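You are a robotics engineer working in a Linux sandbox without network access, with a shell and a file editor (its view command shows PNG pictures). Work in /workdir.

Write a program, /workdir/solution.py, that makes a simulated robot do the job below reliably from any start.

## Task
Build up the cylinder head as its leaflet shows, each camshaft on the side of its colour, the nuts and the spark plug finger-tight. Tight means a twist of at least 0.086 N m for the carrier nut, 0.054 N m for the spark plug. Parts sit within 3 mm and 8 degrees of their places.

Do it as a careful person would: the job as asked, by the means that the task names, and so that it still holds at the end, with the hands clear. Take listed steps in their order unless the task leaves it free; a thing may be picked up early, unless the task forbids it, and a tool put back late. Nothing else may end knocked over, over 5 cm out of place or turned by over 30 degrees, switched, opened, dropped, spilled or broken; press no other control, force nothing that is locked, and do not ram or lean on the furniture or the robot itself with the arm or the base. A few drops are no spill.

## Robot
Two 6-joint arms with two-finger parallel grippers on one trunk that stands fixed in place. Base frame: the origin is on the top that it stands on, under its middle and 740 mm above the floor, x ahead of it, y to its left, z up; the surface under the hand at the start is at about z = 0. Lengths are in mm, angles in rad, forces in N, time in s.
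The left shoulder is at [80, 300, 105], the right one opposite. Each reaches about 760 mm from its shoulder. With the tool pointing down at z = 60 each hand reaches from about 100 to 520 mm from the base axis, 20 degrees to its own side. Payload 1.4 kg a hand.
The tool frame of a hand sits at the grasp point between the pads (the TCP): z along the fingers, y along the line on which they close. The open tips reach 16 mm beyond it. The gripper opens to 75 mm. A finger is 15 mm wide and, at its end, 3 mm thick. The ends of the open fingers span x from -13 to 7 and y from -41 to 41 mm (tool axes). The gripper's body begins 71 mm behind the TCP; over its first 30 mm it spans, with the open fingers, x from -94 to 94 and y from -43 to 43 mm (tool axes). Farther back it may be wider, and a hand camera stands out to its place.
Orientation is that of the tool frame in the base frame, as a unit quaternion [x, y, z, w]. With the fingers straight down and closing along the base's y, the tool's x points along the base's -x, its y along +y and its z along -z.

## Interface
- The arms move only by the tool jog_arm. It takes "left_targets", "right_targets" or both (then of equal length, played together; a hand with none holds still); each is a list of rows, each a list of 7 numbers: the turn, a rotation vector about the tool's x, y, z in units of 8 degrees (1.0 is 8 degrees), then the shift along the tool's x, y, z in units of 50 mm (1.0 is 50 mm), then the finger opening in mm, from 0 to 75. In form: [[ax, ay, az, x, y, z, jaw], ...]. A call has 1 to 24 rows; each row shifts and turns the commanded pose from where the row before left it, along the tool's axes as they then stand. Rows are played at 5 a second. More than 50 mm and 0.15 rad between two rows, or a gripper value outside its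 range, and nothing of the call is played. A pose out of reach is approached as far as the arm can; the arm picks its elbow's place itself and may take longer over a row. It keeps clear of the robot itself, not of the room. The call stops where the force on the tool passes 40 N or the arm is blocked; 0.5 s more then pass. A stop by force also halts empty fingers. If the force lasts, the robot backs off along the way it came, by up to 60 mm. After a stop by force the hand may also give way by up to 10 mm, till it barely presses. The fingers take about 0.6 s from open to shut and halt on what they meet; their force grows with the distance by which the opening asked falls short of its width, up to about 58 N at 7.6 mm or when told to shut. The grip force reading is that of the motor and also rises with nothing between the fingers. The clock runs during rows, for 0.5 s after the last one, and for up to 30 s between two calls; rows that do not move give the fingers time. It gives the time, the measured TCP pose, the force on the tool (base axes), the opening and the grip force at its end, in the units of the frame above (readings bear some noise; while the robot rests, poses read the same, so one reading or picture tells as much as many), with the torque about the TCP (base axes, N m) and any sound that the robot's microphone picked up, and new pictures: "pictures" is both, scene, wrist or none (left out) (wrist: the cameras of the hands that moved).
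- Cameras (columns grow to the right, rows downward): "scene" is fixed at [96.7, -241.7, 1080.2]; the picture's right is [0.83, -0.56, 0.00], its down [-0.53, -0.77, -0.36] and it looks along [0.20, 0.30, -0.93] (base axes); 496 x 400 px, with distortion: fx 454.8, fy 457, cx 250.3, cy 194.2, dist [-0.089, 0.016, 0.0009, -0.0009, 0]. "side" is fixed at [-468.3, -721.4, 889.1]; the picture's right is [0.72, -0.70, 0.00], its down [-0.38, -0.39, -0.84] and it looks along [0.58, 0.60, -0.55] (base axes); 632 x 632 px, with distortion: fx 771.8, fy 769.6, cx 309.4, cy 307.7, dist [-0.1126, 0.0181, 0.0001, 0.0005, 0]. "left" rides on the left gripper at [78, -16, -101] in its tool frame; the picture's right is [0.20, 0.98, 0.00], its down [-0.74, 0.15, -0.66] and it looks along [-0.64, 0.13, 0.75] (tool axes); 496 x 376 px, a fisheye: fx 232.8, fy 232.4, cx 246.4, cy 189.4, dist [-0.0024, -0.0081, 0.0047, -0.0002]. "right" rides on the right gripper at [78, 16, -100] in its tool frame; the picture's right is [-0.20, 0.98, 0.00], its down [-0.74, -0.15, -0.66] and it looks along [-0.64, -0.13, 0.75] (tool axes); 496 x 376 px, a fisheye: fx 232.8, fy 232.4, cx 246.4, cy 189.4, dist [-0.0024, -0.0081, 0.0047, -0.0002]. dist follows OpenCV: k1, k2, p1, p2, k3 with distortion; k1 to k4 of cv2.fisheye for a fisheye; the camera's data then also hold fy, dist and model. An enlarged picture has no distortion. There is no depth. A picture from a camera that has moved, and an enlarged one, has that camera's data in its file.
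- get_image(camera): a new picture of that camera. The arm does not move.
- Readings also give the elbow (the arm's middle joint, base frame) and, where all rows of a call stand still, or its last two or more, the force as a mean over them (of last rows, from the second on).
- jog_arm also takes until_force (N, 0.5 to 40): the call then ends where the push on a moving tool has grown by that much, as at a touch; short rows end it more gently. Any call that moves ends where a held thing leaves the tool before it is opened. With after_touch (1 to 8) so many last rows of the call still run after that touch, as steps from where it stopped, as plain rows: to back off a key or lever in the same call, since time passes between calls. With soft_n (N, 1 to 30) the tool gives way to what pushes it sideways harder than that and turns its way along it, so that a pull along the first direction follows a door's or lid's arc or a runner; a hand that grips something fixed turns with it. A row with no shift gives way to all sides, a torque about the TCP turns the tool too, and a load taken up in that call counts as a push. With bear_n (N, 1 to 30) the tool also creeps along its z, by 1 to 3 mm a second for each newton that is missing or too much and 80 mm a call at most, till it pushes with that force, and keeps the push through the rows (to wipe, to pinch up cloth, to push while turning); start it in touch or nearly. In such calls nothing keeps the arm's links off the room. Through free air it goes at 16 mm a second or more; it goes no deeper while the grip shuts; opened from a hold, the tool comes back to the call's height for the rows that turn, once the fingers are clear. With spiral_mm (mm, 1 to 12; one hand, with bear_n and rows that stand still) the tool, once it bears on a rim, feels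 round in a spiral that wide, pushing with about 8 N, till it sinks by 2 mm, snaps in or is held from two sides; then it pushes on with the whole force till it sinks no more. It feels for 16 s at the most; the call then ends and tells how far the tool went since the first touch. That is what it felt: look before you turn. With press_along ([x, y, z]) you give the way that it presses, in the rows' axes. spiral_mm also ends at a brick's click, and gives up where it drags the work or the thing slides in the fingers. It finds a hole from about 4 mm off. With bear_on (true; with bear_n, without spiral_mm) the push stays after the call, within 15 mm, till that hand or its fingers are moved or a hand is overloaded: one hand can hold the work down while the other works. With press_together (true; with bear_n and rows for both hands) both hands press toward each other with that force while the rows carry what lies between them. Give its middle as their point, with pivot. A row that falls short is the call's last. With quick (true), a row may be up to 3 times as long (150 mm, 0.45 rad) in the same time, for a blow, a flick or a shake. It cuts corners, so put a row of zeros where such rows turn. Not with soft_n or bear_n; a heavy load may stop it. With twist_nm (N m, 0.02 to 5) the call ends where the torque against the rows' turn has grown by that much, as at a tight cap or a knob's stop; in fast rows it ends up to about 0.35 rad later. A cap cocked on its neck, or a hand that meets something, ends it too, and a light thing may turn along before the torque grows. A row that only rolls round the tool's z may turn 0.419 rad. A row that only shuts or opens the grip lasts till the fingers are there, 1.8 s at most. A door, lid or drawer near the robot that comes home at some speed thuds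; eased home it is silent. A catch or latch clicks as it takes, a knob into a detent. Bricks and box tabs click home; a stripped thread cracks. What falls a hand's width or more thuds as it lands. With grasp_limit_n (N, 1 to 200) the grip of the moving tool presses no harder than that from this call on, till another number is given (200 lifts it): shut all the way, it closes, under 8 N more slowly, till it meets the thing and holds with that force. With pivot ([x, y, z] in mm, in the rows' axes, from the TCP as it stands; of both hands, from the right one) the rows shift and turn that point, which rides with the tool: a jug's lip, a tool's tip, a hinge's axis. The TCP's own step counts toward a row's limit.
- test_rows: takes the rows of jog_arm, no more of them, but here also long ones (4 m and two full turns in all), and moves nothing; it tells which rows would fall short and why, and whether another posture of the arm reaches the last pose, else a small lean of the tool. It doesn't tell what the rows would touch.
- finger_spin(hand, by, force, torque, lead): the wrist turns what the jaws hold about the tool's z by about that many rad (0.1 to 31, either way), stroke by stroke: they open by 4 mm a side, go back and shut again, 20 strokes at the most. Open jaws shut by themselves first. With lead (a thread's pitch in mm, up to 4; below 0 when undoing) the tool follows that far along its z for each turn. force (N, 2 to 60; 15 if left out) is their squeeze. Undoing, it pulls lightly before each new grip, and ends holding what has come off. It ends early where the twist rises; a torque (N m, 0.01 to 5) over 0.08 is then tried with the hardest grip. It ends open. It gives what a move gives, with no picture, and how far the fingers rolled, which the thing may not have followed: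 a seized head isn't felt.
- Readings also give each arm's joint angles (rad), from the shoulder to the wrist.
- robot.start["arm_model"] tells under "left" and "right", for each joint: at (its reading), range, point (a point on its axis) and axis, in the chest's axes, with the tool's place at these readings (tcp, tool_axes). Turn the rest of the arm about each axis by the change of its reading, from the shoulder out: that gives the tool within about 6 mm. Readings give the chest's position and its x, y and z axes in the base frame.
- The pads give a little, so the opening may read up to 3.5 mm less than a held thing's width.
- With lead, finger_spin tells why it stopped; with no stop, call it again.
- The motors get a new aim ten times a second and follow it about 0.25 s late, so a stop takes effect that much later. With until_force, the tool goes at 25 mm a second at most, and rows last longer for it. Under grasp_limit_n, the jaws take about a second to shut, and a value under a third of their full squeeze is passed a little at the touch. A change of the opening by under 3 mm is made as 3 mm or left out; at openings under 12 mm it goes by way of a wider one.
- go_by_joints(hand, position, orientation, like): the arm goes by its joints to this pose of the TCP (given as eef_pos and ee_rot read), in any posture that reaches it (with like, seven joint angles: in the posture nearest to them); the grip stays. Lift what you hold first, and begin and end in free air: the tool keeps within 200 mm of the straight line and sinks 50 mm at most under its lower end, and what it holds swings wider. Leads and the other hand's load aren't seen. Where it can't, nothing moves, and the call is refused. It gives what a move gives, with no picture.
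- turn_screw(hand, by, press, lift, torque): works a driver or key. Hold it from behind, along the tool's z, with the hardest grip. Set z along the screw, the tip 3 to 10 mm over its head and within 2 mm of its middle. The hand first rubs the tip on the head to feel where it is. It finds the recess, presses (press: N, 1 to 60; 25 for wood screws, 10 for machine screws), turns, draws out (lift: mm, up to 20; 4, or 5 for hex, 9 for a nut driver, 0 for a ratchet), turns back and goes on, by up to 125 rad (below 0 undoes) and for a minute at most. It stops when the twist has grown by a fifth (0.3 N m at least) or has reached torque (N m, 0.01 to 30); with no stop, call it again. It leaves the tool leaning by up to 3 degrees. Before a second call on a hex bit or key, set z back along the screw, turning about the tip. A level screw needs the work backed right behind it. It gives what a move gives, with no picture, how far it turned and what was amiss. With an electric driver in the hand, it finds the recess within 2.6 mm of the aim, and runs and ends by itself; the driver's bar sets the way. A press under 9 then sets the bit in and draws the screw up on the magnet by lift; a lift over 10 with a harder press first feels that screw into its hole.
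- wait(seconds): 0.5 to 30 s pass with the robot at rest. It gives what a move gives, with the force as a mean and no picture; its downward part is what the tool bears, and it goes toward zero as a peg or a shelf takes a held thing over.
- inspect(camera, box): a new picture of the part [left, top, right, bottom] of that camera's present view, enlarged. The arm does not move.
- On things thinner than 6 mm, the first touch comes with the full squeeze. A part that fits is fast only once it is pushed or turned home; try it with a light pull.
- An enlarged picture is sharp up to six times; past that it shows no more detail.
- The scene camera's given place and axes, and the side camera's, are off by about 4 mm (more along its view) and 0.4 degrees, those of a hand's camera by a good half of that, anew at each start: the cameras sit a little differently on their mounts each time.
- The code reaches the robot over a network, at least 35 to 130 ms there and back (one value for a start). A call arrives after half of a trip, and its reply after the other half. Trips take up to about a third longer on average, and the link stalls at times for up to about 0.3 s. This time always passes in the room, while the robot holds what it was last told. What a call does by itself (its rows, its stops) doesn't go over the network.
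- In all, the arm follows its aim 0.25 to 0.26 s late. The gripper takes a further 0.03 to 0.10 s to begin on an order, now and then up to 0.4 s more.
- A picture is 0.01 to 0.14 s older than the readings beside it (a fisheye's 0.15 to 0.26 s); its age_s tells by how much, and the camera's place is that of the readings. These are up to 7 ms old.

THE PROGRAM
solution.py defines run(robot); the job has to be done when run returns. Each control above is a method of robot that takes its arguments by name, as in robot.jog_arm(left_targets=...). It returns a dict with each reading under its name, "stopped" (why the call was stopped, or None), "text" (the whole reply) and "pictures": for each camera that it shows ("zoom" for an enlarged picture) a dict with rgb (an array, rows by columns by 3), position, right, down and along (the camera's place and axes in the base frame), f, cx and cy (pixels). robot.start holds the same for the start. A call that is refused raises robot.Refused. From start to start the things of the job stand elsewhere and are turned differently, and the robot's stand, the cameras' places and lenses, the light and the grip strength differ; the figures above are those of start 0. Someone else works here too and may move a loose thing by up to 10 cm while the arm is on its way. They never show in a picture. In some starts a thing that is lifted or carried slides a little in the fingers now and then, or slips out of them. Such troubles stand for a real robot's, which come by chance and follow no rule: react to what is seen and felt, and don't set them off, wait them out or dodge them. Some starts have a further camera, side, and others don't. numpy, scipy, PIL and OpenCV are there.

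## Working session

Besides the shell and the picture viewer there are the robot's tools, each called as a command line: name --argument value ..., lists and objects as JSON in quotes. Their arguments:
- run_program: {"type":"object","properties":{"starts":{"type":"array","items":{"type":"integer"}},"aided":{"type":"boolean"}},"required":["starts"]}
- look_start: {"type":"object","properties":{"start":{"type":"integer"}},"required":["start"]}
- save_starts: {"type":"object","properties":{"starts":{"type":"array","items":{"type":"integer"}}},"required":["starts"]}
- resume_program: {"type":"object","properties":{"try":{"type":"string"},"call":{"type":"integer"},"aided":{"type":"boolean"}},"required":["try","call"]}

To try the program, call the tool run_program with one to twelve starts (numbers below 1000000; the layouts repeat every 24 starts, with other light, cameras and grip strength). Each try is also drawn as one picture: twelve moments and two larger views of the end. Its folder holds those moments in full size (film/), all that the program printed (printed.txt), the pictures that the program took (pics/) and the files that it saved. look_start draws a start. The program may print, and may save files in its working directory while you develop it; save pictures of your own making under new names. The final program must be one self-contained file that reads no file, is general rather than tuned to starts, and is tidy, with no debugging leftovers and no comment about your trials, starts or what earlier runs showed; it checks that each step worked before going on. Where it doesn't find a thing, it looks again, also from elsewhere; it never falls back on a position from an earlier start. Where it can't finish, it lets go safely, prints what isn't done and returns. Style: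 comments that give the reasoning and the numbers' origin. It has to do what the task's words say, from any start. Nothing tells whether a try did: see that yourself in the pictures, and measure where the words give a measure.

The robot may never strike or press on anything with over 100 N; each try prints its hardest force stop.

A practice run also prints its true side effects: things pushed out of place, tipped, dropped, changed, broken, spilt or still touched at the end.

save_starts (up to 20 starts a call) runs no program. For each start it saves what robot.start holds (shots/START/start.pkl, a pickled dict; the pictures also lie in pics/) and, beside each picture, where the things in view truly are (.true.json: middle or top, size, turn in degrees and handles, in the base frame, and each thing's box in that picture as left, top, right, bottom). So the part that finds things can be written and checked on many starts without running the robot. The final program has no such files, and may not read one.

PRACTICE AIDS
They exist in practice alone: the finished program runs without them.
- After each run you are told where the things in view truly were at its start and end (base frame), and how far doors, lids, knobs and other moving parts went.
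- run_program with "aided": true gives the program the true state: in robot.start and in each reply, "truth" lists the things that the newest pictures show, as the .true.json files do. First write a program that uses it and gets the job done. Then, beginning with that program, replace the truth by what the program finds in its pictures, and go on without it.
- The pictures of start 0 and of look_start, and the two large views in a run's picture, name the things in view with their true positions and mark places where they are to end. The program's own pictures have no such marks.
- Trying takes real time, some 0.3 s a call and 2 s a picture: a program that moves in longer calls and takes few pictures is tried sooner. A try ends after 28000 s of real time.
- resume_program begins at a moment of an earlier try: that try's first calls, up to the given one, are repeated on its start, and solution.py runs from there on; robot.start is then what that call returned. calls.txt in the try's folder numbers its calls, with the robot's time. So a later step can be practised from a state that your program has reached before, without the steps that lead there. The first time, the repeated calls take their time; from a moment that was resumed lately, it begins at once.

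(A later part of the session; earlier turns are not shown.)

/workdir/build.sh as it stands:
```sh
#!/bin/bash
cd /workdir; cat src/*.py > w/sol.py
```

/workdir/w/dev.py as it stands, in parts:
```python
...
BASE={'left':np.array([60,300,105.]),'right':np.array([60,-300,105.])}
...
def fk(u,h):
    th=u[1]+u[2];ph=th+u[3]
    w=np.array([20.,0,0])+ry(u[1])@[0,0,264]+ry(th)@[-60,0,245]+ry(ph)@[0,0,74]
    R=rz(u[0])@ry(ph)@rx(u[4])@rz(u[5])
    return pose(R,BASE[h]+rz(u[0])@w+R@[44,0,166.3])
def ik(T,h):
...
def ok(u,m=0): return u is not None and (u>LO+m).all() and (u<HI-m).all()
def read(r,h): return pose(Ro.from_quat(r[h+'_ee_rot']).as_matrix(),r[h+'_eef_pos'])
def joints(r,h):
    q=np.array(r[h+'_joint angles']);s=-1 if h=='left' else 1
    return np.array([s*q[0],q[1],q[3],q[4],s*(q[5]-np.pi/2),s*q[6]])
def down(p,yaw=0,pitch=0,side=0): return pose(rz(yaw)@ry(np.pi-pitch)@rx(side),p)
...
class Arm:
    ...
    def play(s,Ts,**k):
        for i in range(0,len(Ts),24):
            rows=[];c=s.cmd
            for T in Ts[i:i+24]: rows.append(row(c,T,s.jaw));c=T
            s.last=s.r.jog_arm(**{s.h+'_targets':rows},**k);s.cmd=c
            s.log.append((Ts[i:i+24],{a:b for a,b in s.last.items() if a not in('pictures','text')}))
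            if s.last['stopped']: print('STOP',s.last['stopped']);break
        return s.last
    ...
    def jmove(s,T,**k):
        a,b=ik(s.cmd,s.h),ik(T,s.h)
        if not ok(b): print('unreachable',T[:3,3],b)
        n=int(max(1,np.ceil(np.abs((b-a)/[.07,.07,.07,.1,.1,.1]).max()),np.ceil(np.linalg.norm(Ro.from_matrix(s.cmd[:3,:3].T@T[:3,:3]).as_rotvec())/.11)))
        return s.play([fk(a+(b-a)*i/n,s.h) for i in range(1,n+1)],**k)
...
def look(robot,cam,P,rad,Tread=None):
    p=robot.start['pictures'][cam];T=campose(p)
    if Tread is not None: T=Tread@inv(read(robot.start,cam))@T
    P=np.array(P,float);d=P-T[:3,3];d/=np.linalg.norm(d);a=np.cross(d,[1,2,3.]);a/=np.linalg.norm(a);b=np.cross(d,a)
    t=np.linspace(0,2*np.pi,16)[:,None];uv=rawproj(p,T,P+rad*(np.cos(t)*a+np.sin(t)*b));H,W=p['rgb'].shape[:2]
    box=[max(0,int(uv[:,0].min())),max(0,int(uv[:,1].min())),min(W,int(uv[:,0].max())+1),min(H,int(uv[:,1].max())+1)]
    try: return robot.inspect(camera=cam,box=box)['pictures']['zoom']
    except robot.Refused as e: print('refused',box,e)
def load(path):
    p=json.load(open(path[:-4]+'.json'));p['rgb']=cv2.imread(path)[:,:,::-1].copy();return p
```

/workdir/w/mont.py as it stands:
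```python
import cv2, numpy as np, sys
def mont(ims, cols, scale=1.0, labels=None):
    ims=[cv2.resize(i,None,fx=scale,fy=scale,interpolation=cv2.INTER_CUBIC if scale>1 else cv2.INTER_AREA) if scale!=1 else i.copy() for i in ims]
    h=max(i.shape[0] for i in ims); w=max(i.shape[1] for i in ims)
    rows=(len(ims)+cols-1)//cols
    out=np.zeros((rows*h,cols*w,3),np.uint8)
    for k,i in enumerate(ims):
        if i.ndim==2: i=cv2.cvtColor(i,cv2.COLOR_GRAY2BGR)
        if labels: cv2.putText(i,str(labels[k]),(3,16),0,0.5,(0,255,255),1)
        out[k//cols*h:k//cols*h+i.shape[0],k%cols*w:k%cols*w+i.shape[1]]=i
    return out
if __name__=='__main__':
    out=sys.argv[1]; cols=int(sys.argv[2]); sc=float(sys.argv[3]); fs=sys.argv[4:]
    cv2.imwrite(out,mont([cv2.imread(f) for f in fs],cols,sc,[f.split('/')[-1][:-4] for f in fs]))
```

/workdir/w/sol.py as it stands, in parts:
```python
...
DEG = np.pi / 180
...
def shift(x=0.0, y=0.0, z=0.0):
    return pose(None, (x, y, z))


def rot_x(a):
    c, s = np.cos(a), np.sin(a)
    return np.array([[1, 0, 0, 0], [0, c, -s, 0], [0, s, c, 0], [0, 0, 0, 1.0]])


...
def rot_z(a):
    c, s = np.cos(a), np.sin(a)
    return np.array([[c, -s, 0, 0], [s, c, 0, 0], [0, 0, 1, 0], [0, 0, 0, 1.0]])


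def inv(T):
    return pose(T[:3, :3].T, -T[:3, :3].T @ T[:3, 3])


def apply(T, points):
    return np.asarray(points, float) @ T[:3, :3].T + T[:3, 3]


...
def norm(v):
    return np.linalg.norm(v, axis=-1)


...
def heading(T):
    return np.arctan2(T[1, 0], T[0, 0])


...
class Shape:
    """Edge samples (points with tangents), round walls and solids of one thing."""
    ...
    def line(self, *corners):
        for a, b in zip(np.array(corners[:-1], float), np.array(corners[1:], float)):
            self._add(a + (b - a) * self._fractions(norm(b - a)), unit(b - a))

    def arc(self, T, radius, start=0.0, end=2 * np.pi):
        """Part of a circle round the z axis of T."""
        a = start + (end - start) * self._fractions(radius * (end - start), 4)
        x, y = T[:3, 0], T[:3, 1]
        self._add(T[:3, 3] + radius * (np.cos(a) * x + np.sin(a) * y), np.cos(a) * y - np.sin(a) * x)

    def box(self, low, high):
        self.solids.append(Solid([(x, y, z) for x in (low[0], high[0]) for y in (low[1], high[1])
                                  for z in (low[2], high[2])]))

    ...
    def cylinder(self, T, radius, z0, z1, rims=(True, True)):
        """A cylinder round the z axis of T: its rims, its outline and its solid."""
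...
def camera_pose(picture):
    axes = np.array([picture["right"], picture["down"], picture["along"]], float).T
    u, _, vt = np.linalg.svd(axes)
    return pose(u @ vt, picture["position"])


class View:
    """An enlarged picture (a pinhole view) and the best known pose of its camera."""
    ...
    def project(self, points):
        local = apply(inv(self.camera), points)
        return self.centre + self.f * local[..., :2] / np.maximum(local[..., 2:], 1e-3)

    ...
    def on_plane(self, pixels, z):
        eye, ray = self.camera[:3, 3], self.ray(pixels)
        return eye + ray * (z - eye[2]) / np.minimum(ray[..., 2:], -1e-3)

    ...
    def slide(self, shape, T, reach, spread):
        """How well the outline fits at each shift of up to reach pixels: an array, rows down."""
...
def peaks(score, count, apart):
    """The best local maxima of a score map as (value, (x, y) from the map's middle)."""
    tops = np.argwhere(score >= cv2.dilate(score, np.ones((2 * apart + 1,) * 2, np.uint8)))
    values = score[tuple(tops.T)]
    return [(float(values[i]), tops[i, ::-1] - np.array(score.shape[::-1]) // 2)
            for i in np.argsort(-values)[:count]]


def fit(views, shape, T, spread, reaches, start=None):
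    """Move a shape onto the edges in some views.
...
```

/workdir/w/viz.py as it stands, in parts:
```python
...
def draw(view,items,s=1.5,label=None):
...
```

View /workdir/w/m.png

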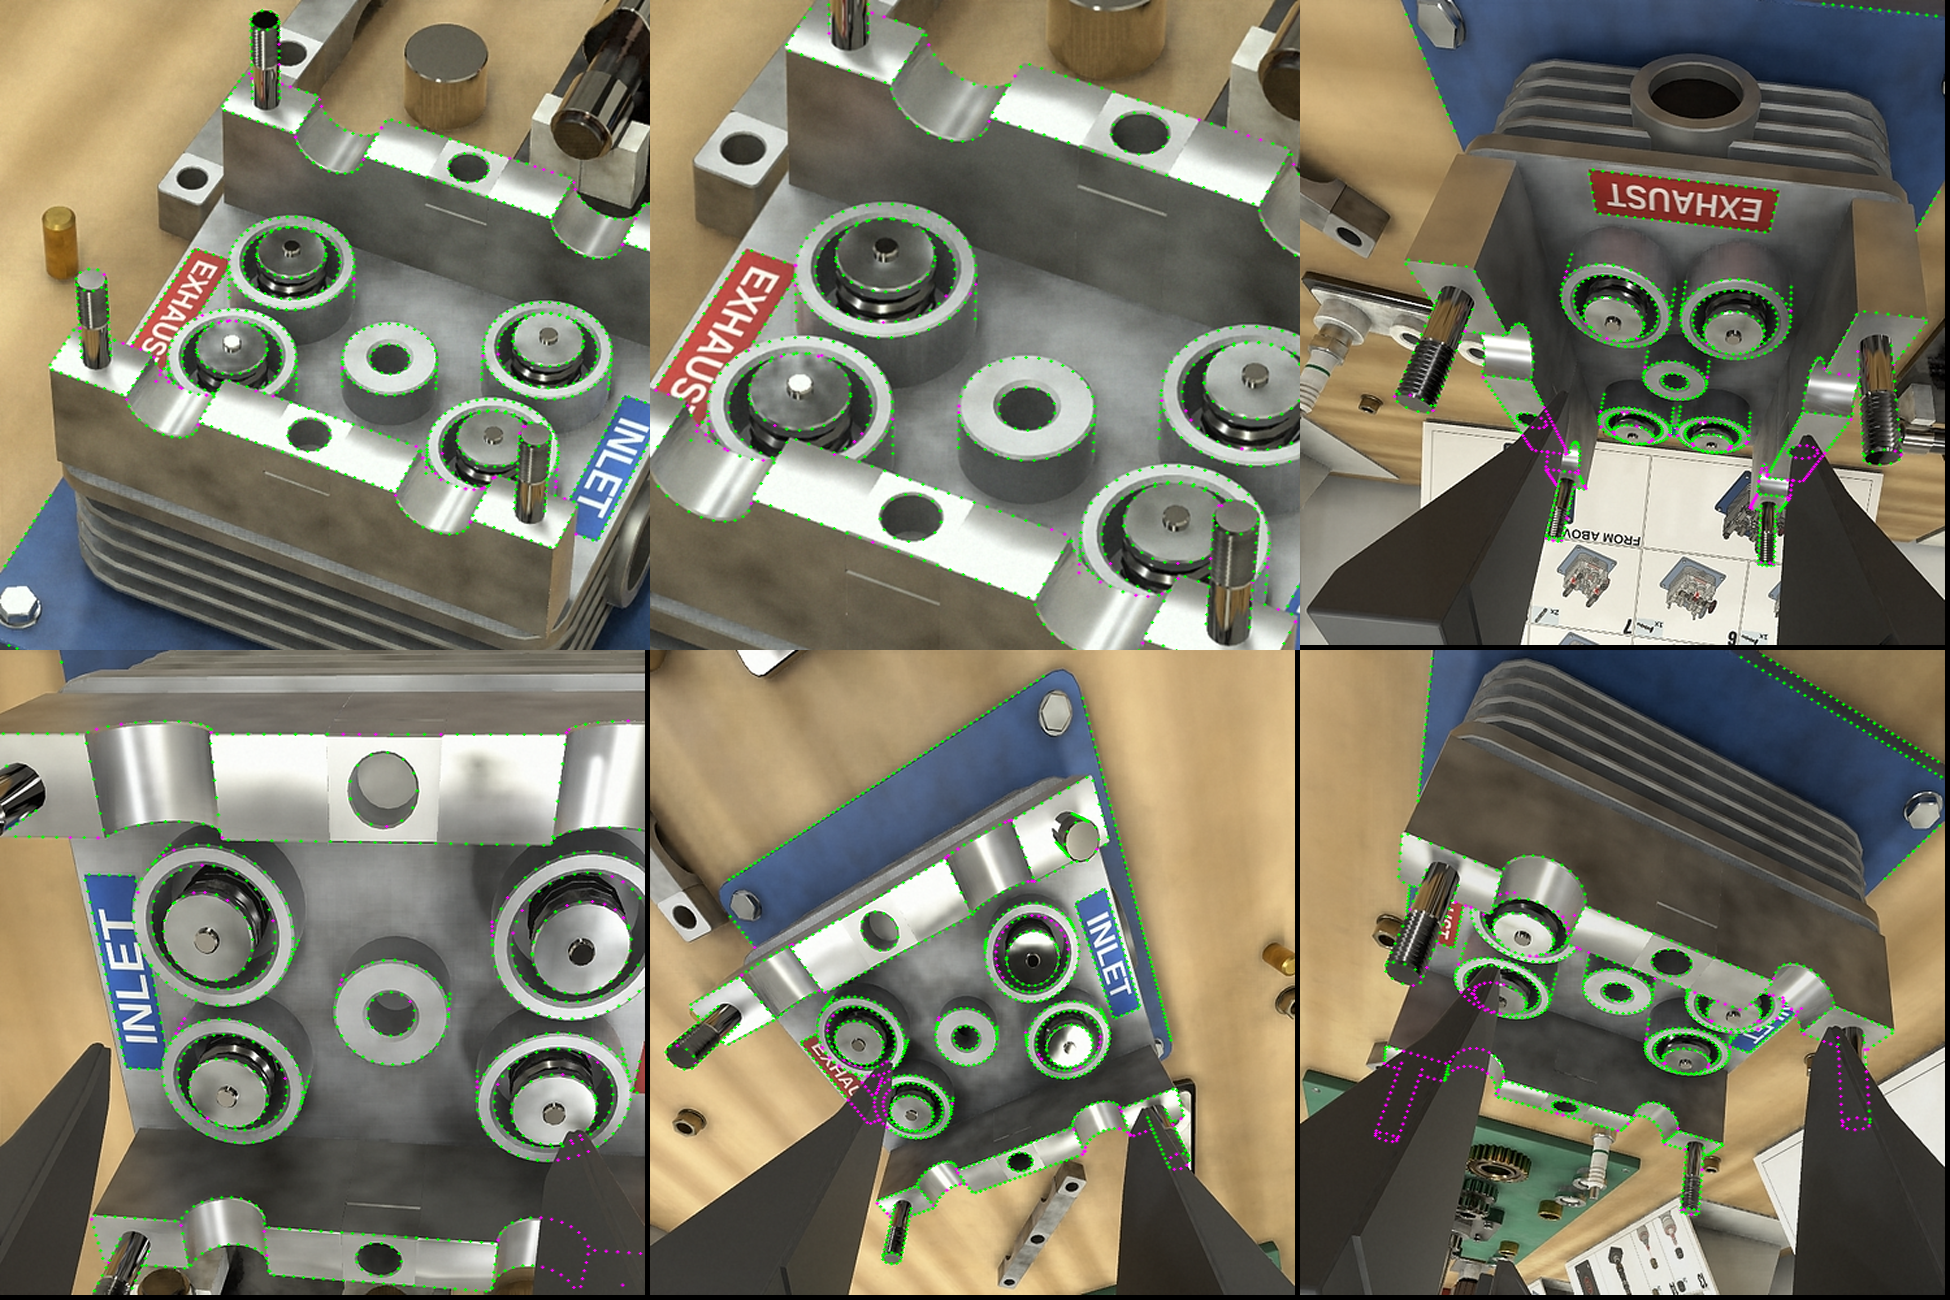

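```bash
cd /workdir/src; cat > 25_models.py <<'E'

# ---------------------------------------------------------------------------
# The kit, measured from enlarged pictures. The head's frame lies on the table
# under the spark plug, x toward the INLET label, y toward the sprockets.
# ---------------------------------------------------------------------------
PLATE_HALF, PLATE_TOP, DECK_TOP = 88.0, 10.0, 60.0
VALVE_X, VALVE_Y, GUIDE_TOP, VALVE_TOP = 38.0, 19.0, 75.0, 79.3
BOSS_TOP = 73.0
WALL_Y, WALL_TOP = 52.0, 98.0
STUD_X, STUD_TOP = 61.0, 129.0
SIGNS = (-1, 1)


def head_shape():
    s = Shape(3.0)
    s.box((-PLATE_HALF, -PLATE_HALF, 0), (PLATE_HALF, PLATE_HALF, PLATE_TOP))
    s.box((-73, -62, 0), (73, 62, DECK_TOP))
    s.cylinder(np.eye(4), 12.8, DECK_TOP, BOSS_TOP, (False, True))
    s.arc(shift(z=BOSS_TOP), 5.3)
    saddle = 10.35
    for a in SIGNS:
        s.line((a * PLATE_HALF, -78, 9.4), (a * PLATE_HALF, 78, 9.4))
        s.line((-78, a * PLATE_HALF, 9.4), (78, a * PLATE_HALF, 9.4))
        s.line(*[(a * x, y, DECK_TOP) for x, y in ((59, -25), (59, 25), (71, 25), (71, -25), (59, -25))])
        y0, y1 = a * WALL_Y - 8, a * WALL_Y + 8
        s.arc(shift(0, a * WALL_Y, WALL_TOP), 5.45)
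        s.box((-71, y0, DECK_TOP), (71, y1, WALL_TOP - saddle))
        for x0, x1 in ((-71, -VALVE_X - saddle), (saddle - VALVE_X, VALVE_X - saddle), (VALVE_X + saddle, 71)):
            s.box((x0, y0, DECK_TOP), (x1, y1, WALL_TOP))
            s.line(*[(x, y, WALL_TOP) for x, y in ((x0, y0), (x1, y0), (x1, y1), (x0, y1), (x0, y0))])
        for b in SIGNS:
            s.cylinder(shift(b * STUD_X, a * WALL_Y), 3.85, WALL_TOP, STUD_TOP, (False, True))
            for y in (y0, y1):
                s.arc(shift(b * VALVE_X, y, WALL_TOP) @ rot_x(np.pi / 2), saddle, np.pi, 2 * np.pi)
            valve = shift(b * VALVE_X, a * VALVE_Y)
            s.cylinder(valve, 17.3, DECK_TOP, GUIDE_TOP, (False, True))
            s.arc(valve @ shift(z=GUIDE_TOP), 13.4)
            s.cylinder(valve, 9.45, VALVE_TOP - 3, VALVE_TOP, (False, True))
    return s

E
../build.sh; cd ../w; cat > heads.py <<'E'
from sol import *
import dev,pickle,viz
from mont import mont
sh=head_shape();out={};ims=[]
for s in range(24):
    d=pickle.load(open(f'../shots/{s}/start.pkl','rb'));best=[]
    for cam in('scene','side'):
        p=d['pictures'][cam];C=camera_pose(p)
        guess=np.array([400,90 if s not in(2,5,8,10,12,17,18,20) else (230 if s==5 else 390),60.])
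        c=apply(inv(C),guess);f=c[2]*1.2;n=480
        K=np.array([[p['f'],0,p['cx']],[0,p['fy'],p['cy']],[0,0,1]]);cx,cy=n/2-f*c[:2]/c[2]
        m=cv2.initUndistortRectifyMap(K,np.array(p['dist']),None,np.array([[f,0,cx],[0,f,cy],[0,0,1]]),(n,n),cv2.CV_32FC1)
        v=View(dict(rgb=cv2.remap(p['rgb'],*m,cv2.INTER_CUBIC),f=f,cx=cx,cy=cy),C);c=[]
        for a in np.radians(np.arange(-12,13,4)):
            T=shift(*guess[:2])@rot_z(a)
            for val,o in peaks(v.slide(sh,T,110,2),1,5):
                c.append((val,shift(*(v.on_plane(v.project(guess)+o,60)-guess))@T))
        val,T=max(c,key=lambda x:x[0]);T,_=fit([v],sh,T,[20,20,.1,.002,.002,.1],[4,3,2,2,1.5]);best.append((val,T,v))
    val,T,v=max(best,key=lambda b:b[0]);out[s]=T;ims.append(viz.draw(v,[(sh,T)],.66,s))
    dist=lambda q:[int(norm(apply(T,q)[:2]-dev.BASE[h][:2])) for h in('left','right')]
    print(s,round(val,2),T[:2,3].round(),round(heading(T)/DEG),'studs',[dist((a*61,b*52,0)) for a in(1,-1) for b in(1,-1)],'plug',dist((0,0,0)))
pickle.dump(out,open('heads.pkl','wb'));cv2.imwrite('m.png',mont(ims,6))
E
python3 heads.py
```

```text
0 0.39 [368. 135.] 0 studs [[385, 611], [427, 532], [271, 546], [328, 455]] plug [349, 533]
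1 0.42 [363.  77.] 0 studs [[402, 562], [456, 488], [296, 492], [366, 405]] plug [376, 483]
2 0.17 [388. 329.] 0 studs [[397, 784], [389, 695], [279, 732], [267, 636]] plug [329, 709]
3 0.48 [363.  83.] 0 studs [[399, 567], [452, 492], [292, 498], [361, 410]] plug [372, 488]
4 0.47 [363.  78.] 0 studs [[402, 563], [456, 488], [296, 493], [365, 405]] plug [376, 484]
5 0.4 [309. 225.] 0 studs [[311, 655], [334, 565], [189, 607], [226, 509]] plug [260, 581]
6 0.44 [358.  85.] 0 studs [[393, 565], [447, 490], [287, 496], [357, 408]] plug [367, 487]
7 0.44 [369.  80.] 0 studs [[406, 568], [458, 493], [299, 498], [367, 411]] plug [379, 489]
8 0.51 [365. 380.] 0 studs [[389, 818], [367, 727], [277, 771], [245, 673]] plug [315, 745]
9 0.45 [362.  82.] 0 studs [[398, 565], [452, 490], [292, 495], [362, 408]] plug [372, 486]
10 0.47 [365. 379.] 0 studs [[388, 817], [367, 726], [276, 770], [246, 672]] plug [315, 744]
11 0.45 [367.  78.] 0 studs [[405, 566], [459, 491], [299, 495], [368, 408]] plug [379, 487]
12 0.41 [368. 378.] 0 studs [[390, 817], [369, 725], [278, 770], [247, 672]] plug [317, 744]
13 0.44 [363.  84.] 0 studs [[398, 568], [451, 492], [292, 498], [361, 410]] plug [371, 489]
14 0.47 [372.  80.] 0 studs [[408, 571], [461, 497], [301, 499], [369, 413]] plug [381, 492]
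15 0.42 [371. 129.] 0 studs [[390, 607], [433, 529], [276, 541], [335, 451]] plug [354, 529]
16 0.42 [362.  90.] 0 studs [[395, 572], [448, 496], [288, 502], [356, 414]] plug [368, 493]
17 0.41 [372. 381.] 0 studs [[395, 822], [374, 731], [283, 774], [252, 676]] plug [322, 748]
18 0.46 [370. 383.] 0 studs [[394, 823], [371, 731], [283, 776], [250, 678]] plug [320, 749]
19 0.41 [363. 138.] 0 studs [[379, 610], [422, 531], [265, 546], [323, 455]] plug [343, 532]
20 0.45 [370. 384.] 0 studs [[395, 824], [372, 732], [283, 776], [251, 679]] plug [321, 750]
21 0.42 [364.  72.] 0 studs [[405, 560], [460, 486], [300, 489], [370, 402]] plug [380, 480]
22 0.46 [358.  80.] 0 studs [[396, 561], [450, 485], [290, 492], [360, 404]] plug [370, 482]
23 0.47 [362.  79.] 0 studs [[400, 563], [454, 488], [294, 493], [364, 406]] plug [374, 484]
```

View /workdir/w/m.png

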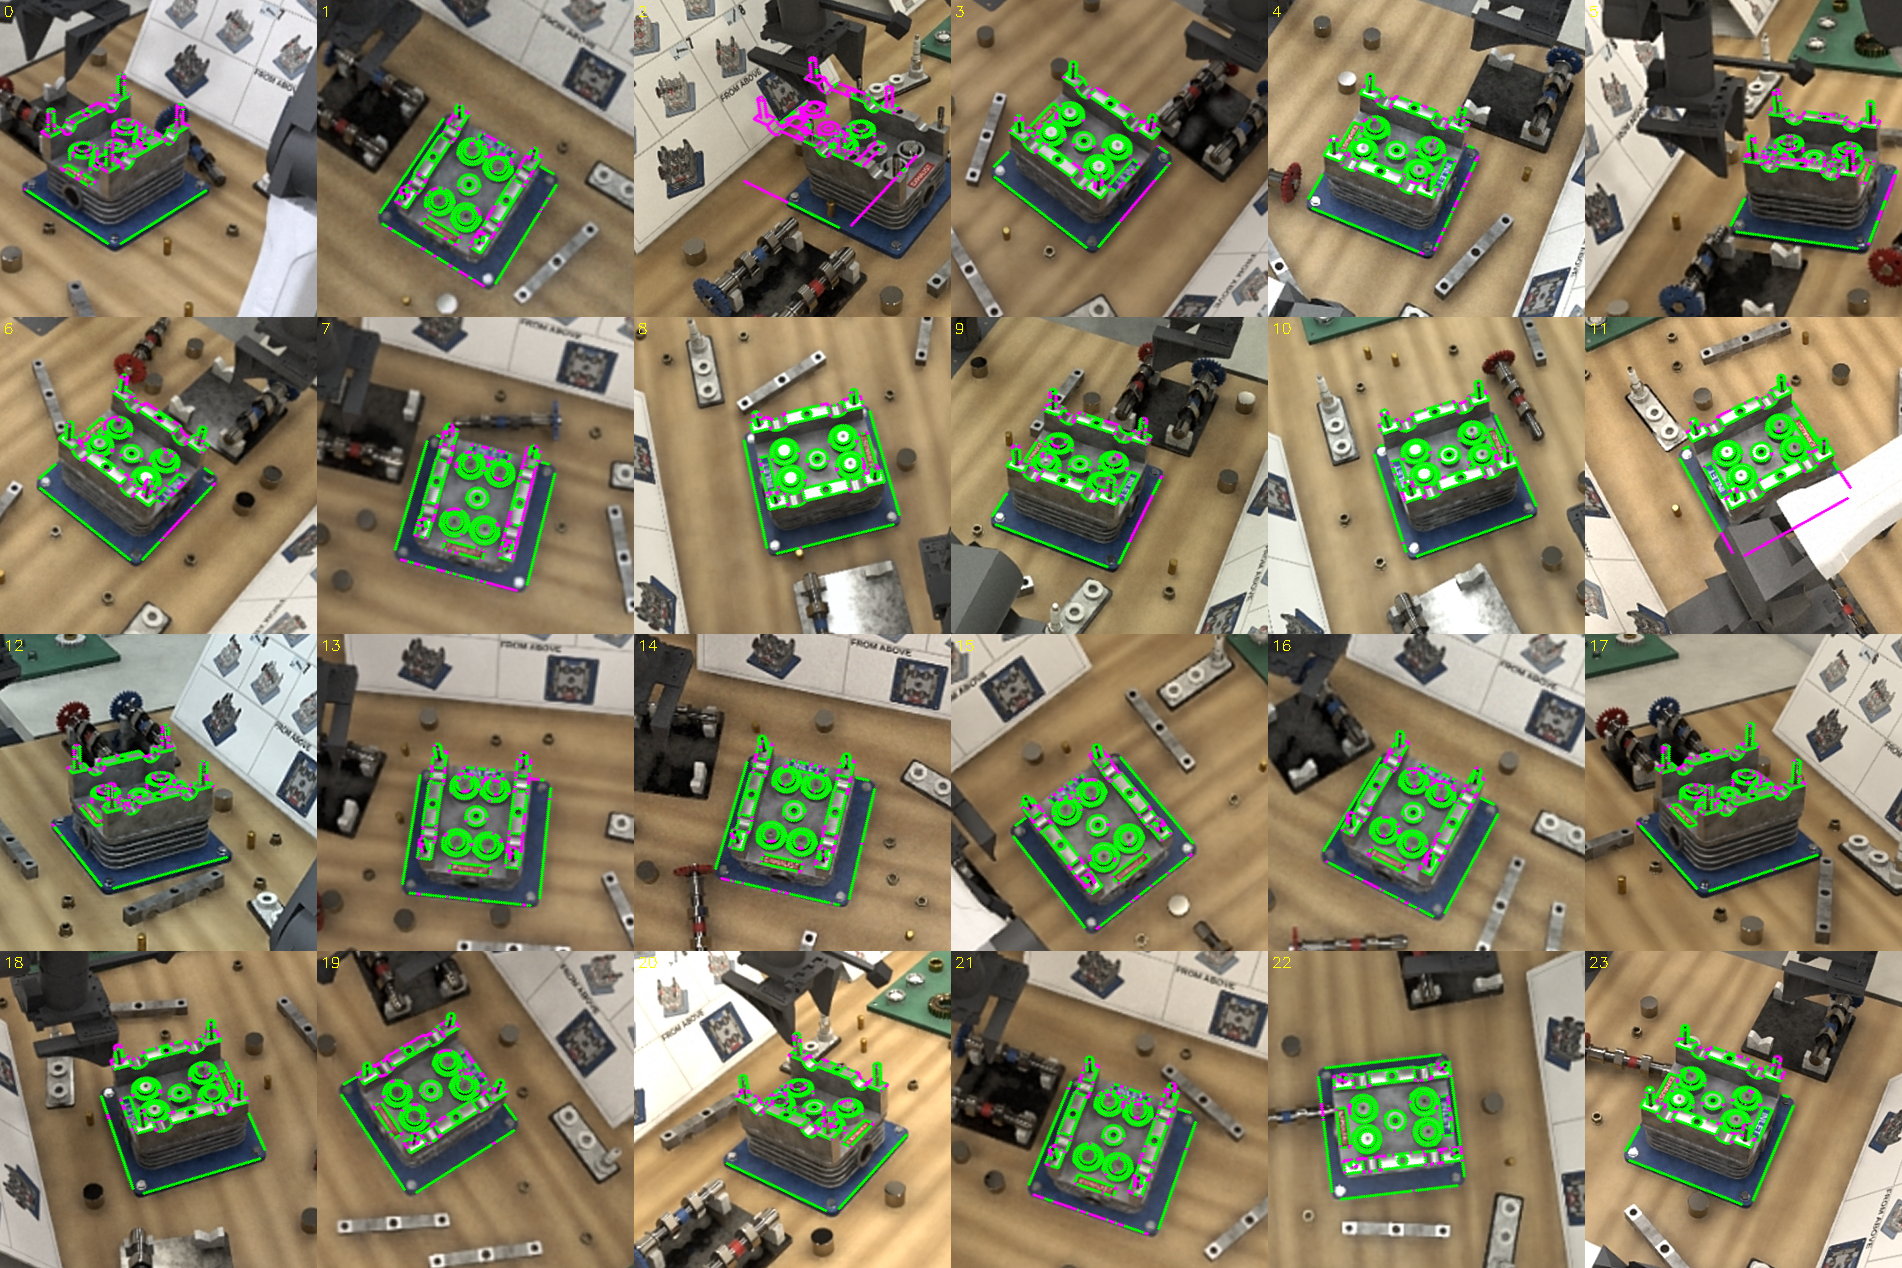

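```bash
cd /workdir; cat > solution.py <<'E'
import sys; sys.path.insert(0,'/workdir/w')
from dev import *
def run(robot):
    rng=np.random.default_rng(0);log=[]
    for h,p in (('left',[300,280,140]),('right',[420,-150,120])):
        A=Arm(robot,h);T=down(p,0,0.3);u0=ik(T,h);print(u0)
        r=robot.go_by_joints(hand=h,position=list(map(float,T[:3,3])),orientation=list(map(float,Ro.from_matrix(T[:3,:3]).as_quat())));A.cmd=T
        log.append((h,u0,r));r=A.play([T]);log.append((h,u0,r));u=u0.copy()
        for i in range(90):
            s=rng.choice([.004,.01,.025,.05])
            while True:
                un=u+rng.uniform(-1,1,6)*s*[1,.8,.8,1,1,1]-0.1*(u-u0)*s/.05;D=inv(fk(u,h))@fk(un,h)
                if np.linalg.norm(D[:3,3])<45 and ok(un,.02) and Ro.from_matrix(D[:3,:3]).magnitude()<.14: break
            u=un;r=A.play([fk(u,h)]);log.append((h,u,r))
            if i%3==0: r=robot.wait(seconds=0.6);log.append((h,u,r))
    pickle.dump(log,open('log.pkl','wb'))
E
```

```text
(no output)
```

run_program --starts '[9,3]'

```text
start 9: the program ran to its end; ended at 215 s after 244 calls; force stops 0; side effects: none; picture: runs/006_start9/film.png
truly, at the start (base frame, mm): blue inlet camshaft middle [452.0, 285.0, 34.0], turned -90.0 degrees; red exhaust camshaft middle [368.0, 285.0, 34.0], turned -90.0 degrees; bucket tappet middle [313.0, 243.0, 11.0], turned -104.0 degrees; bucket tappet middle [536.0, 183.0, 11.0], turned 98.0 degrees; bucket tappet middle [128.0, 242.0, 11.0], turned 97.0 degrees; bucket tappet middle [515.0, 336.0, 11.0], turned 86.0 degrees; dowel pin middle [236.0, 129.0, 12.0], turned -93.0 degrees; cam carrier middle [318.0, -116.0, 9.0], turned 133.0 degrees; dowel pin middle [515.0, 24.0, 12.0], turned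 154.0 degrees; cam carrier middle [267.0, 226.0, 9.0], turned 176.0 degrees; carrier nut middle [269.0, -24.0, 6.0], turned 0.0 degrees; carrier nut middle [522.0, -8.0, 6.0], turned 1.0 degrees; carrier nut middle [157.0, 78.0, 6.0], turned 109.0 degrees; carrier nut middle [547.0, -192.0, 6.0], turned 139.0 degrees; spark plug middle [426.0, -123.0, 48.0], turned -101.0 degrees; large golden gear middle [377.0, -285.0, 19.0], turned -90.0 degrees
truly, at the end (base frame, mm): blue inlet camshaft middle [452.0, 285.0, 34.0], turned -90.0 degrees; red exhaust camshaft middle [368.0, 285.0, 34.0], turned -90.0 degrees; bucket tappet middle [313.0, 243.0, 11.0], turned -104.0 degrees; bucket tappet middle [536.0, 183.0, 11.0], turned 98.0 degrees; bucket tappet middle [128.0, 242.0, 11.0], turned 97.0 degrees; bucket tappet middle [515.0, 336.0, 11.0], turned 86.0 degrees; dowel pin middle [236.0, 129.0, 12.0], turned -93.0 degrees; cam carrier middle [318.0, -116.0, 9.0], turned 133.0 degrees; dowel pin middle [515.0, 24.0, 12.0], turned 154.0 degrees; cam carrier middle [267.0, 226.0, 9.0], turned 176.0 degrees; carrier nut middle [269.0, -24.0, 6.0], turned 0.0 degrees; carrier nut middle [522.0, -8.0, 6.0], turned 1.0 degrees; carrier nut middle [157.0, 78.0, 6.0], turned 109.0 degrees; carrier nut middle [547.0, -192.0, 6.0], turned 139.0 degrees; spark plug middle [426.0, -123.0, 48.0], turned -101.0 degrees; pin stand middle [433.0, -85.0, 12.0], turned -101.0 degrees
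[-0.09 -0.23  1.96  1.11 -0.03 -0.08]
[0.4  0.35 1.42 1.09 0.12 0.39]

start 3: the program ran to its end; ended at 208 s after 244 calls; force stops 0; side effects: none; picture: runs/006_start3/film.png
truly, at the start (base frame, mm): blue inlet camshaft middle [503.0, 256.0, 34.0], turned -93.0 degrees; red exhaust camshaft middle [420.0, 260.0, 34.0], turned -93.0 degrees; bucket tappet middle [203.0, 308.0, 11.0], turned -31.0 degrees; bucket tappet middle [163.0, 31.0, 11.0], turned -132.0 degrees; bucket tappet middle [124.0, 155.0, 11.0], turned 88.0 degrees; bucket tappet middle [245.0, 180.0, 11.0], turned 91.0 degrees; dowel pin middle [354.0, -58.0, 12.0], turned -30.0 degrees; cam carrier middle [241.0, 29.0, 9.0], turned 25.0 degrees; dowel pin middle [379.0, -183.0, 12.0], turned 134.0 degrees; cam carrier middle [352.0, -124.0, 9.0], turned 72.0 degrees; carrier nut middle [218.0, -120.0, 6.0], turned 82.0 degrees; carrier nut middle [409.0, -41.0, 6.0], turned 83.0 degrees; carrier nut middle [117.0, -109.0, 6.0], turned 81.0 degrees; carrier nut middle [248.0, -170.0, 6.0], turned 20.0 degrees; spark plug middle [477.0, -133.0, 48.0], turned -110.0 degrees; large golden gear middle [377.0, -285.0, 19.0], turned -90.0 degrees
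truly, at the end (base frame, mm): blue inlet camshaft middle [503.0, 256.0, 34.0], turned -93.0 degrees; red exhaust camshaft middle [420.0, 260.0, 34.0], turned -93.0 degrees; bucket tappet middle [203.0, 308.0, 11.0], turned -31.0 degrees; bucket tappet middle [163.0, 31.0, 11.0], turned -132.0 degrees; bucket tappet middle [124.0, 155.0, 11.0], turned 88.0 degrees; bucket tappet middle [245.0, 180.0, 11.0], turned 91.0 degrees; dowel pin middle [354.0, -58.0, 12.0], turned -30.0 degrees; cam carrier middle [241.0, 29.0, 9.0], turned 25.0 degrees; dowel pin middle [379.0, -183.0, 12.0], turned 134.0 degrees; cam carrier middle [352.0, -124.0, 9.0], turned 72.0 degrees; carrier nut middle [218.0, -120.0, 6.0], turned 82.0 degrees; carrier nut middle [409.0, -41.0, 6.0], turned 83.0 degrees; carrier nut middle [117.0, -109.0, 6.0], turned 81.0 degrees; carrier nut middle [248.0, -170.0, 6.0], turned 20.0 degrees; spark plug middle [477.0, -133.0, 48.0], turned -110.0 degrees; pin stand middle [490.0, -98.0, 12.0], turned -110.0 degrees
[-0.09 -0.23  1.96  1.11 -0.03 -0.08]
[0.4  0.35 1.42 1.09 0.12 0.39]
```

```bash
cd /workdir/w; cat > plot.py <<'E'
import numpy as np,cv2
def scatter(series,title='',W=320,H=260,xl=None,yl=None,line=False):
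    im=np.full((H,W,3),255,np.uint8);cols=[(200,0,0),(0,0,200),(0,150,0),(0,150,200),(150,0,150),(0,0,0)]
    X=np.concatenate([s[0] for s in series]);Y=np.concatenate([s[1] for s in series])
    xl=xl or (X.min(),X.max()+1e-9);yl=yl or (Y.min(),Y.max()+1e-9)
    f=lambda x,y:(int(10+(x-xl[0])/(xl[1]-xl[0])*(W-20)),int(H-20-(y-yl[0])/(yl[1]-yl[0])*(H-45)))
    cv2.line(im,f(xl[0],0),f(xl[1],0),(200,200,200));cv2.line(im,f(0,yl[0]),f(0,yl[1]),(200,200,200))
    for k,s in enumerate(series):
        p=[f(x,y) for x,y in zip(*s)]
        for i,q in enumerate(p):
            cv2.circle(im,q,2,cols[k%6],-1)
            if line and i: cv2.line(im,p[i-1],q,cols[k%6])
    cv2.putText(im,f'{title} y[{yl[0]:.3g},{yl[1]:.3g}]',(3,13),0,.42,(0,0,0));cv2.putText(im,f'x[{xl[0]:.3g},{xl[1]:.3g}]',(3,H-4),0,.42,(0,0,0));cv2.rectangle(im,(0,0),(W-1,H-1),(0,0,0));return im
E
cat > fr.py <<'E'
from dev import *
from plot import *
from mont import mont
ims=[]
for f in sorted(glob.glob('../runs/00[67]*/log.pkl')):
  log=pickle.load(open(f,'rb'))
  for h in('left','right'):
    L=[l for l in log if l[0]==h];C=np.array([l[1] for l in L]);M=np.array([(ik(read(l[2],h),h)+joints(l[2],h))/2 for l in L])
    print((C[:2]-M[:2])*1000)
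    for j in range(6):
        x=(C[1:,j]-M[:-1,j])*1000;y=(M[1:,j]-M[:-1,j])*1000;w=np.abs(C[1:,j]-C[:-1,j])<1e-12
        ims.append(scatter([(x[~w],(x-y)[~w]),(x[w],(x-y)[w])],f'{h} j{j}',xl=(-70,70),yl=(-30,30)))
cv2.imwrite('m.png',mont(ims,6))
E
python3 fr.py
```

```text
[[ -7.66  -3.56  12.46 -44.4  -22.39 -16.58]
 [ -6.6   -3.81  13.16 -20.95 -17.98 -11.87]]
[[-12.07 -30.43  19.99 -37.55  37.63  41.46]
 [ -8.42 -29.64  19.21 -21.81  16.43   8.09]]
[[ -8.87  -5.78  20.43 -44.26 -20.11 -14.96]
 [ -6.34  -5.67  15.29 -18.18 -15.62  -9.81]]
[[-10.17 -29.46  18.47 -39.36  36.68  39.44]
 [ -6.3  -27.72  18.54 -20.23  17.37  10.27]]
```

View /workdir/w/m.png

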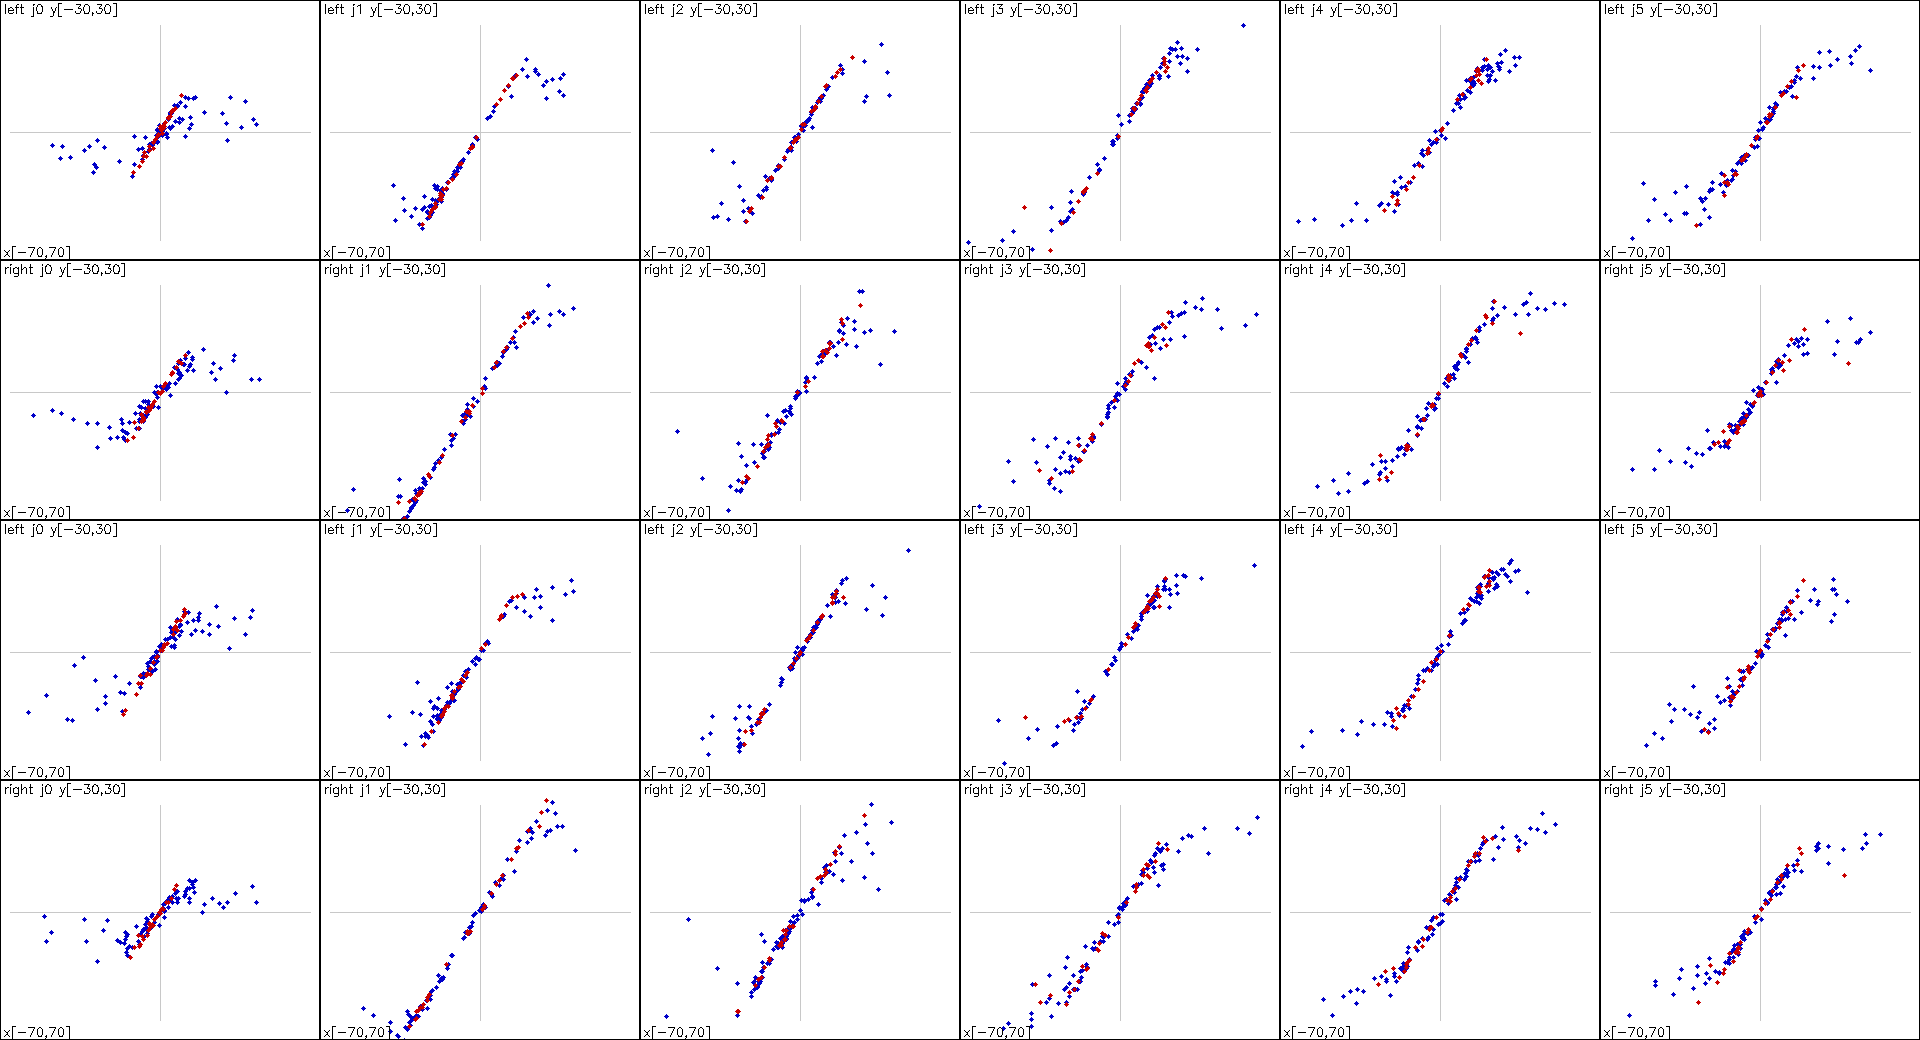

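```bash
cd /workdir; cat > solution.py <<'E'
import sys; sys.path.insert(0,'/workdir/w')
from dev import *
def gbj(robot,A,T):
    r=robot.go_by_joints(hand=A.h,position=list(map(float,T[:3,3])),orientation=list(map(float,Ro.from_matrix(T[:3,:3]).as_quat())));A.cmd=T;return A.play([T])
def run(robot):
    rng=np.random.default_rng(0);log=[];h='left'
    A=Arm(robot,h);T=down([380,300,140],0,0.2);u=ik(T,h);gbj(robot,A,T)
    for rows,step,n in((1,.002,40),(1,-.002,45),(6,.002,10),(6,-.002,12),(3,.008,6),(3,-.008,6)):
        for i in range(n):
            Ts=[]
            for k in range(rows): u=u+step*np.array([1,.7,-1,1,1,1]);assert ok(u);Ts.append(fk(u,h))
            r=A.play(Ts);log.append((h,u,r))
    pickle.dump(log,open('log.pkl','wb'))
    H=np.array([362,82,80.]);log=[]
    gbj(robot,A,down([340,200,190],0,0.3))
    for i in range(14):
        while True:
            yaw=rng.uniform(-2.4,1.2);T=down(H+[*rng.uniform(-70,70,2),rng.uniform(95,130)],yaw);ra=T[:2,3]-[60,300];ra/=np.linalg.norm(ra)
            T[:3,:3]=Ro.from_rotvec(np.array([ra[1],-ra[0],0])*rng.uniform(0.05,.45)+np.r_[ra,0]*rng.uniform(-.2,.2)).as_matrix()@T[:3,:3]
            u=ik(T,h)
            if ok(u,.07) and (T@[78,-16,-101,1])[2]>200: break
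        A.jmove(T)
        for k in range(3):
            if k: 
                s=rng.choice([-1,1],6)*[.02,.035,.035,.035,.035,.035];s=s if k==1 else -s0;s0=s
                A.jmove(fk(u+s*.9,h))
            A.play([A.cmd]);p=look(robot,'left',H,75,read(A.last,h));log.append((ik(A.cmd,h),A.last,p))
    pickle.dump(log,open('cal.pkl','wb'))
E
```

```text
(no output)
```

run_program --starts '[9,3]'

```text
start 9: the program ran to its end; ended at 227 s after 252 calls; force stops 0; side effects: none; picture: runs/007_start9/film.png
truly, at the start (base frame, mm): blue inlet camshaft middle [452.0, 285.0, 34.0], turned -90.0 degrees; red exhaust camshaft middle [368.0, 285.0, 34.0], turned -90.0 degrees; bucket tappet middle [313.0, 243.0, 11.0], turned -104.0 degrees; bucket tappet middle [536.0, 183.0, 11.0], turned 98.0 degrees; bucket tappet middle [128.0, 242.0, 11.0], turned 97.0 degrees; bucket tappet middle [515.0, 336.0, 11.0], turned 86.0 degrees; dowel pin middle [236.0, 129.0, 12.0], turned -93.0 degrees; cam carrier middle [318.0, -116.0, 9.0], turned 133.0 degrees; dowel pin middle [515.0, 24.0, 12.0], turned 154.0 degrees; cam carrier middle [267.0, 226.0, 9.0], turned 176.0 degrees; carrier nut middle [269.0, -24.0, 6.0], turned 0.0 degrees; carrier nut middle [522.0, -8.0, 6.0], turned 1.0 degrees; carrier nut middle [157.0, 78.0, 6.0], turned 109.0 degrees; carrier nut middle [547.0, -192.0, 6.0], turned 139.0 degrees; spark plug middle [426.0, -123.0, 48.0], turned -101.0 degrees; large golden gear middle [377.0, -285.0, 19.0], turned -90.0 degrees
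truly, at the end (base frame, mm): blue inlet camshaft middle [452.0, 285.0, 34.0], turned -90.0 degrees; red exhaust camshaft middle [368.0, 285.0, 34.0], turned -90.0 degrees; bucket tappet middle [313.0, 243.0, 11.0], turned -104.0 degrees; bucket tappet middle [536.0, 183.0, 11.0], turned 98.0 degrees; bucket tappet middle [128.0, 242.0, 11.0], turned 97.0 degrees; bucket tappet middle [515.0, 336.0, 11.0], turned 86.0 degrees; dowel pin middle [236.0, 129.0, 12.0], turned -93.0 degrees; cam carrier middle [318.0, -116.0, 9.0], turned 133.0 degrees; dowel pin middle [515.0, 24.0, 12.0], turned 154.0 degrees; cam carrier middle [267.0, 226.0, 9.0], turned 176.0 degrees; carrier nut middle [269.0, -24.0, 6.0], turned 0.0 degrees; carrier nut middle [522.0, -8.0, 6.0], turned 1.0 degrees; carrier nut middle [157.0, 78.0, 6.0], turned 109.0 degrees; carrier nut middle [547.0, -192.0, 6.0], turned 139.0 degrees; spark plug middle [426.0, -123.0, 48.0], turned -101.0 degrees; large golden gear middle [377.0, -285.0, 19.0], turned -90.0 degrees

start 3: the program ran to its end; ended at 222 s after 252 calls; force stops 0; side effects: none; picture: runs/007_start3/film.png
truly, at the start (base frame, mm): blue inlet camshaft middle [503.0, 256.0, 34.0], turned -93.0 degrees; red exhaust camshaft middle [420.0, 260.0, 34.0], turned -93.0 degrees; bucket tappet middle [203.0, 308.0, 11.0], turned -31.0 degrees; bucket tappet middle [163.0, 31.0, 11.0], turned -132.0 degrees; bucket tappet middle [124.0, 155.0, 11.0], turned 88.0 degrees; bucket tappet middle [245.0, 180.0, 11.0], turned 91.0 degrees; dowel pin middle [354.0, -58.0, 12.0], turned -30.0 degrees; cam carrier middle [241.0, 29.0, 9.0], turned 25.0 degrees; dowel pin middle [379.0, -183.0, 12.0], turned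 134.0 degrees; cam carrier middle [352.0, -124.0, 9.0], turned 72.0 degrees; carrier nut middle [218.0, -120.0, 6.0], turned 82.0 degrees; carrier nut middle [409.0, -41.0, 6.0], turned 83.0 degrees; carrier nut middle [117.0, -109.0, 6.0], turned 81.0 degrees; carrier nut middle [248.0, -170.0, 6.0], turned 20.0 degrees; spark plug middle [477.0, -133.0, 48.0], turned -110.0 degrees; large golden gear middle [377.0, -285.0, 19.0], turned -90.0 degrees
truly, at the end (base frame, mm): blue inlet camshaft middle [503.0, 256.0, 34.0], turned -93.0 degrees; red exhaust camshaft middle [420.0, 260.0, 34.0], turned -93.0 degrees; bucket tappet middle [203.0, 308.0, 11.0], turned -31.0 degrees; bucket tappet middle [163.0, 31.0, 11.0], turned -132.0 degrees; bucket tappet middle [124.0, 155.0, 11.0], turned 88.0 degrees; bucket tappet middle [245.0, 180.0, 11.0], turned 91.0 degrees; dowel pin middle [354.0, -58.0, 12.0], turned -30.0 degrees; cam carrier middle [241.0, 29.0, 9.0], turned 25.0 degrees; dowel pin middle [379.0, -183.0, 12.0], turned 134.0 degrees; cam carrier middle [352.0, -124.0, 9.0], turned 72.0 degrees; carrier nut middle [218.0, -120.0, 6.0], turned 82.0 degrees; carrier nut middle [409.0, -41.0, 6.0], turned 83.0 degrees; carrier nut middle [117.0, -109.0, 6.0], turned 81.0 degrees; carrier nut middle [248.0, -170.0, 6.0], turned 20.0 degrees; spark plug middle [477.0, -133.0, 48.0], turned -110.0 degrees; large golden gear middle [377.0, -285.0, 19.0], turned -90.0 degrees
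```

```bash
cd /workdir/w; cat > fr2.py <<'E'
from dev import *
from plot import *
from mont import mont
ims=[]
for f in sorted(glob.glob('../runs/007*/log.pkl')):
    L=pickle.load(open(f,'rb'));h='left'
    C=np.array([l[1] for l in L]);M=np.array([(ik(read(l[2],h),h)+joints(l[2],h))/2 for l in L])
    for j in range(6):
        ims.append(scatter([(np.arange(len(C)),(C-M)[:,j]*1000)],f'{h} j{j}',yl=(-30,30),line=True,W=640,H=300))
cv2.imwrite('m.png',mont(ims,3))
E
python3 fr2.py
```

```text
(no output)
```

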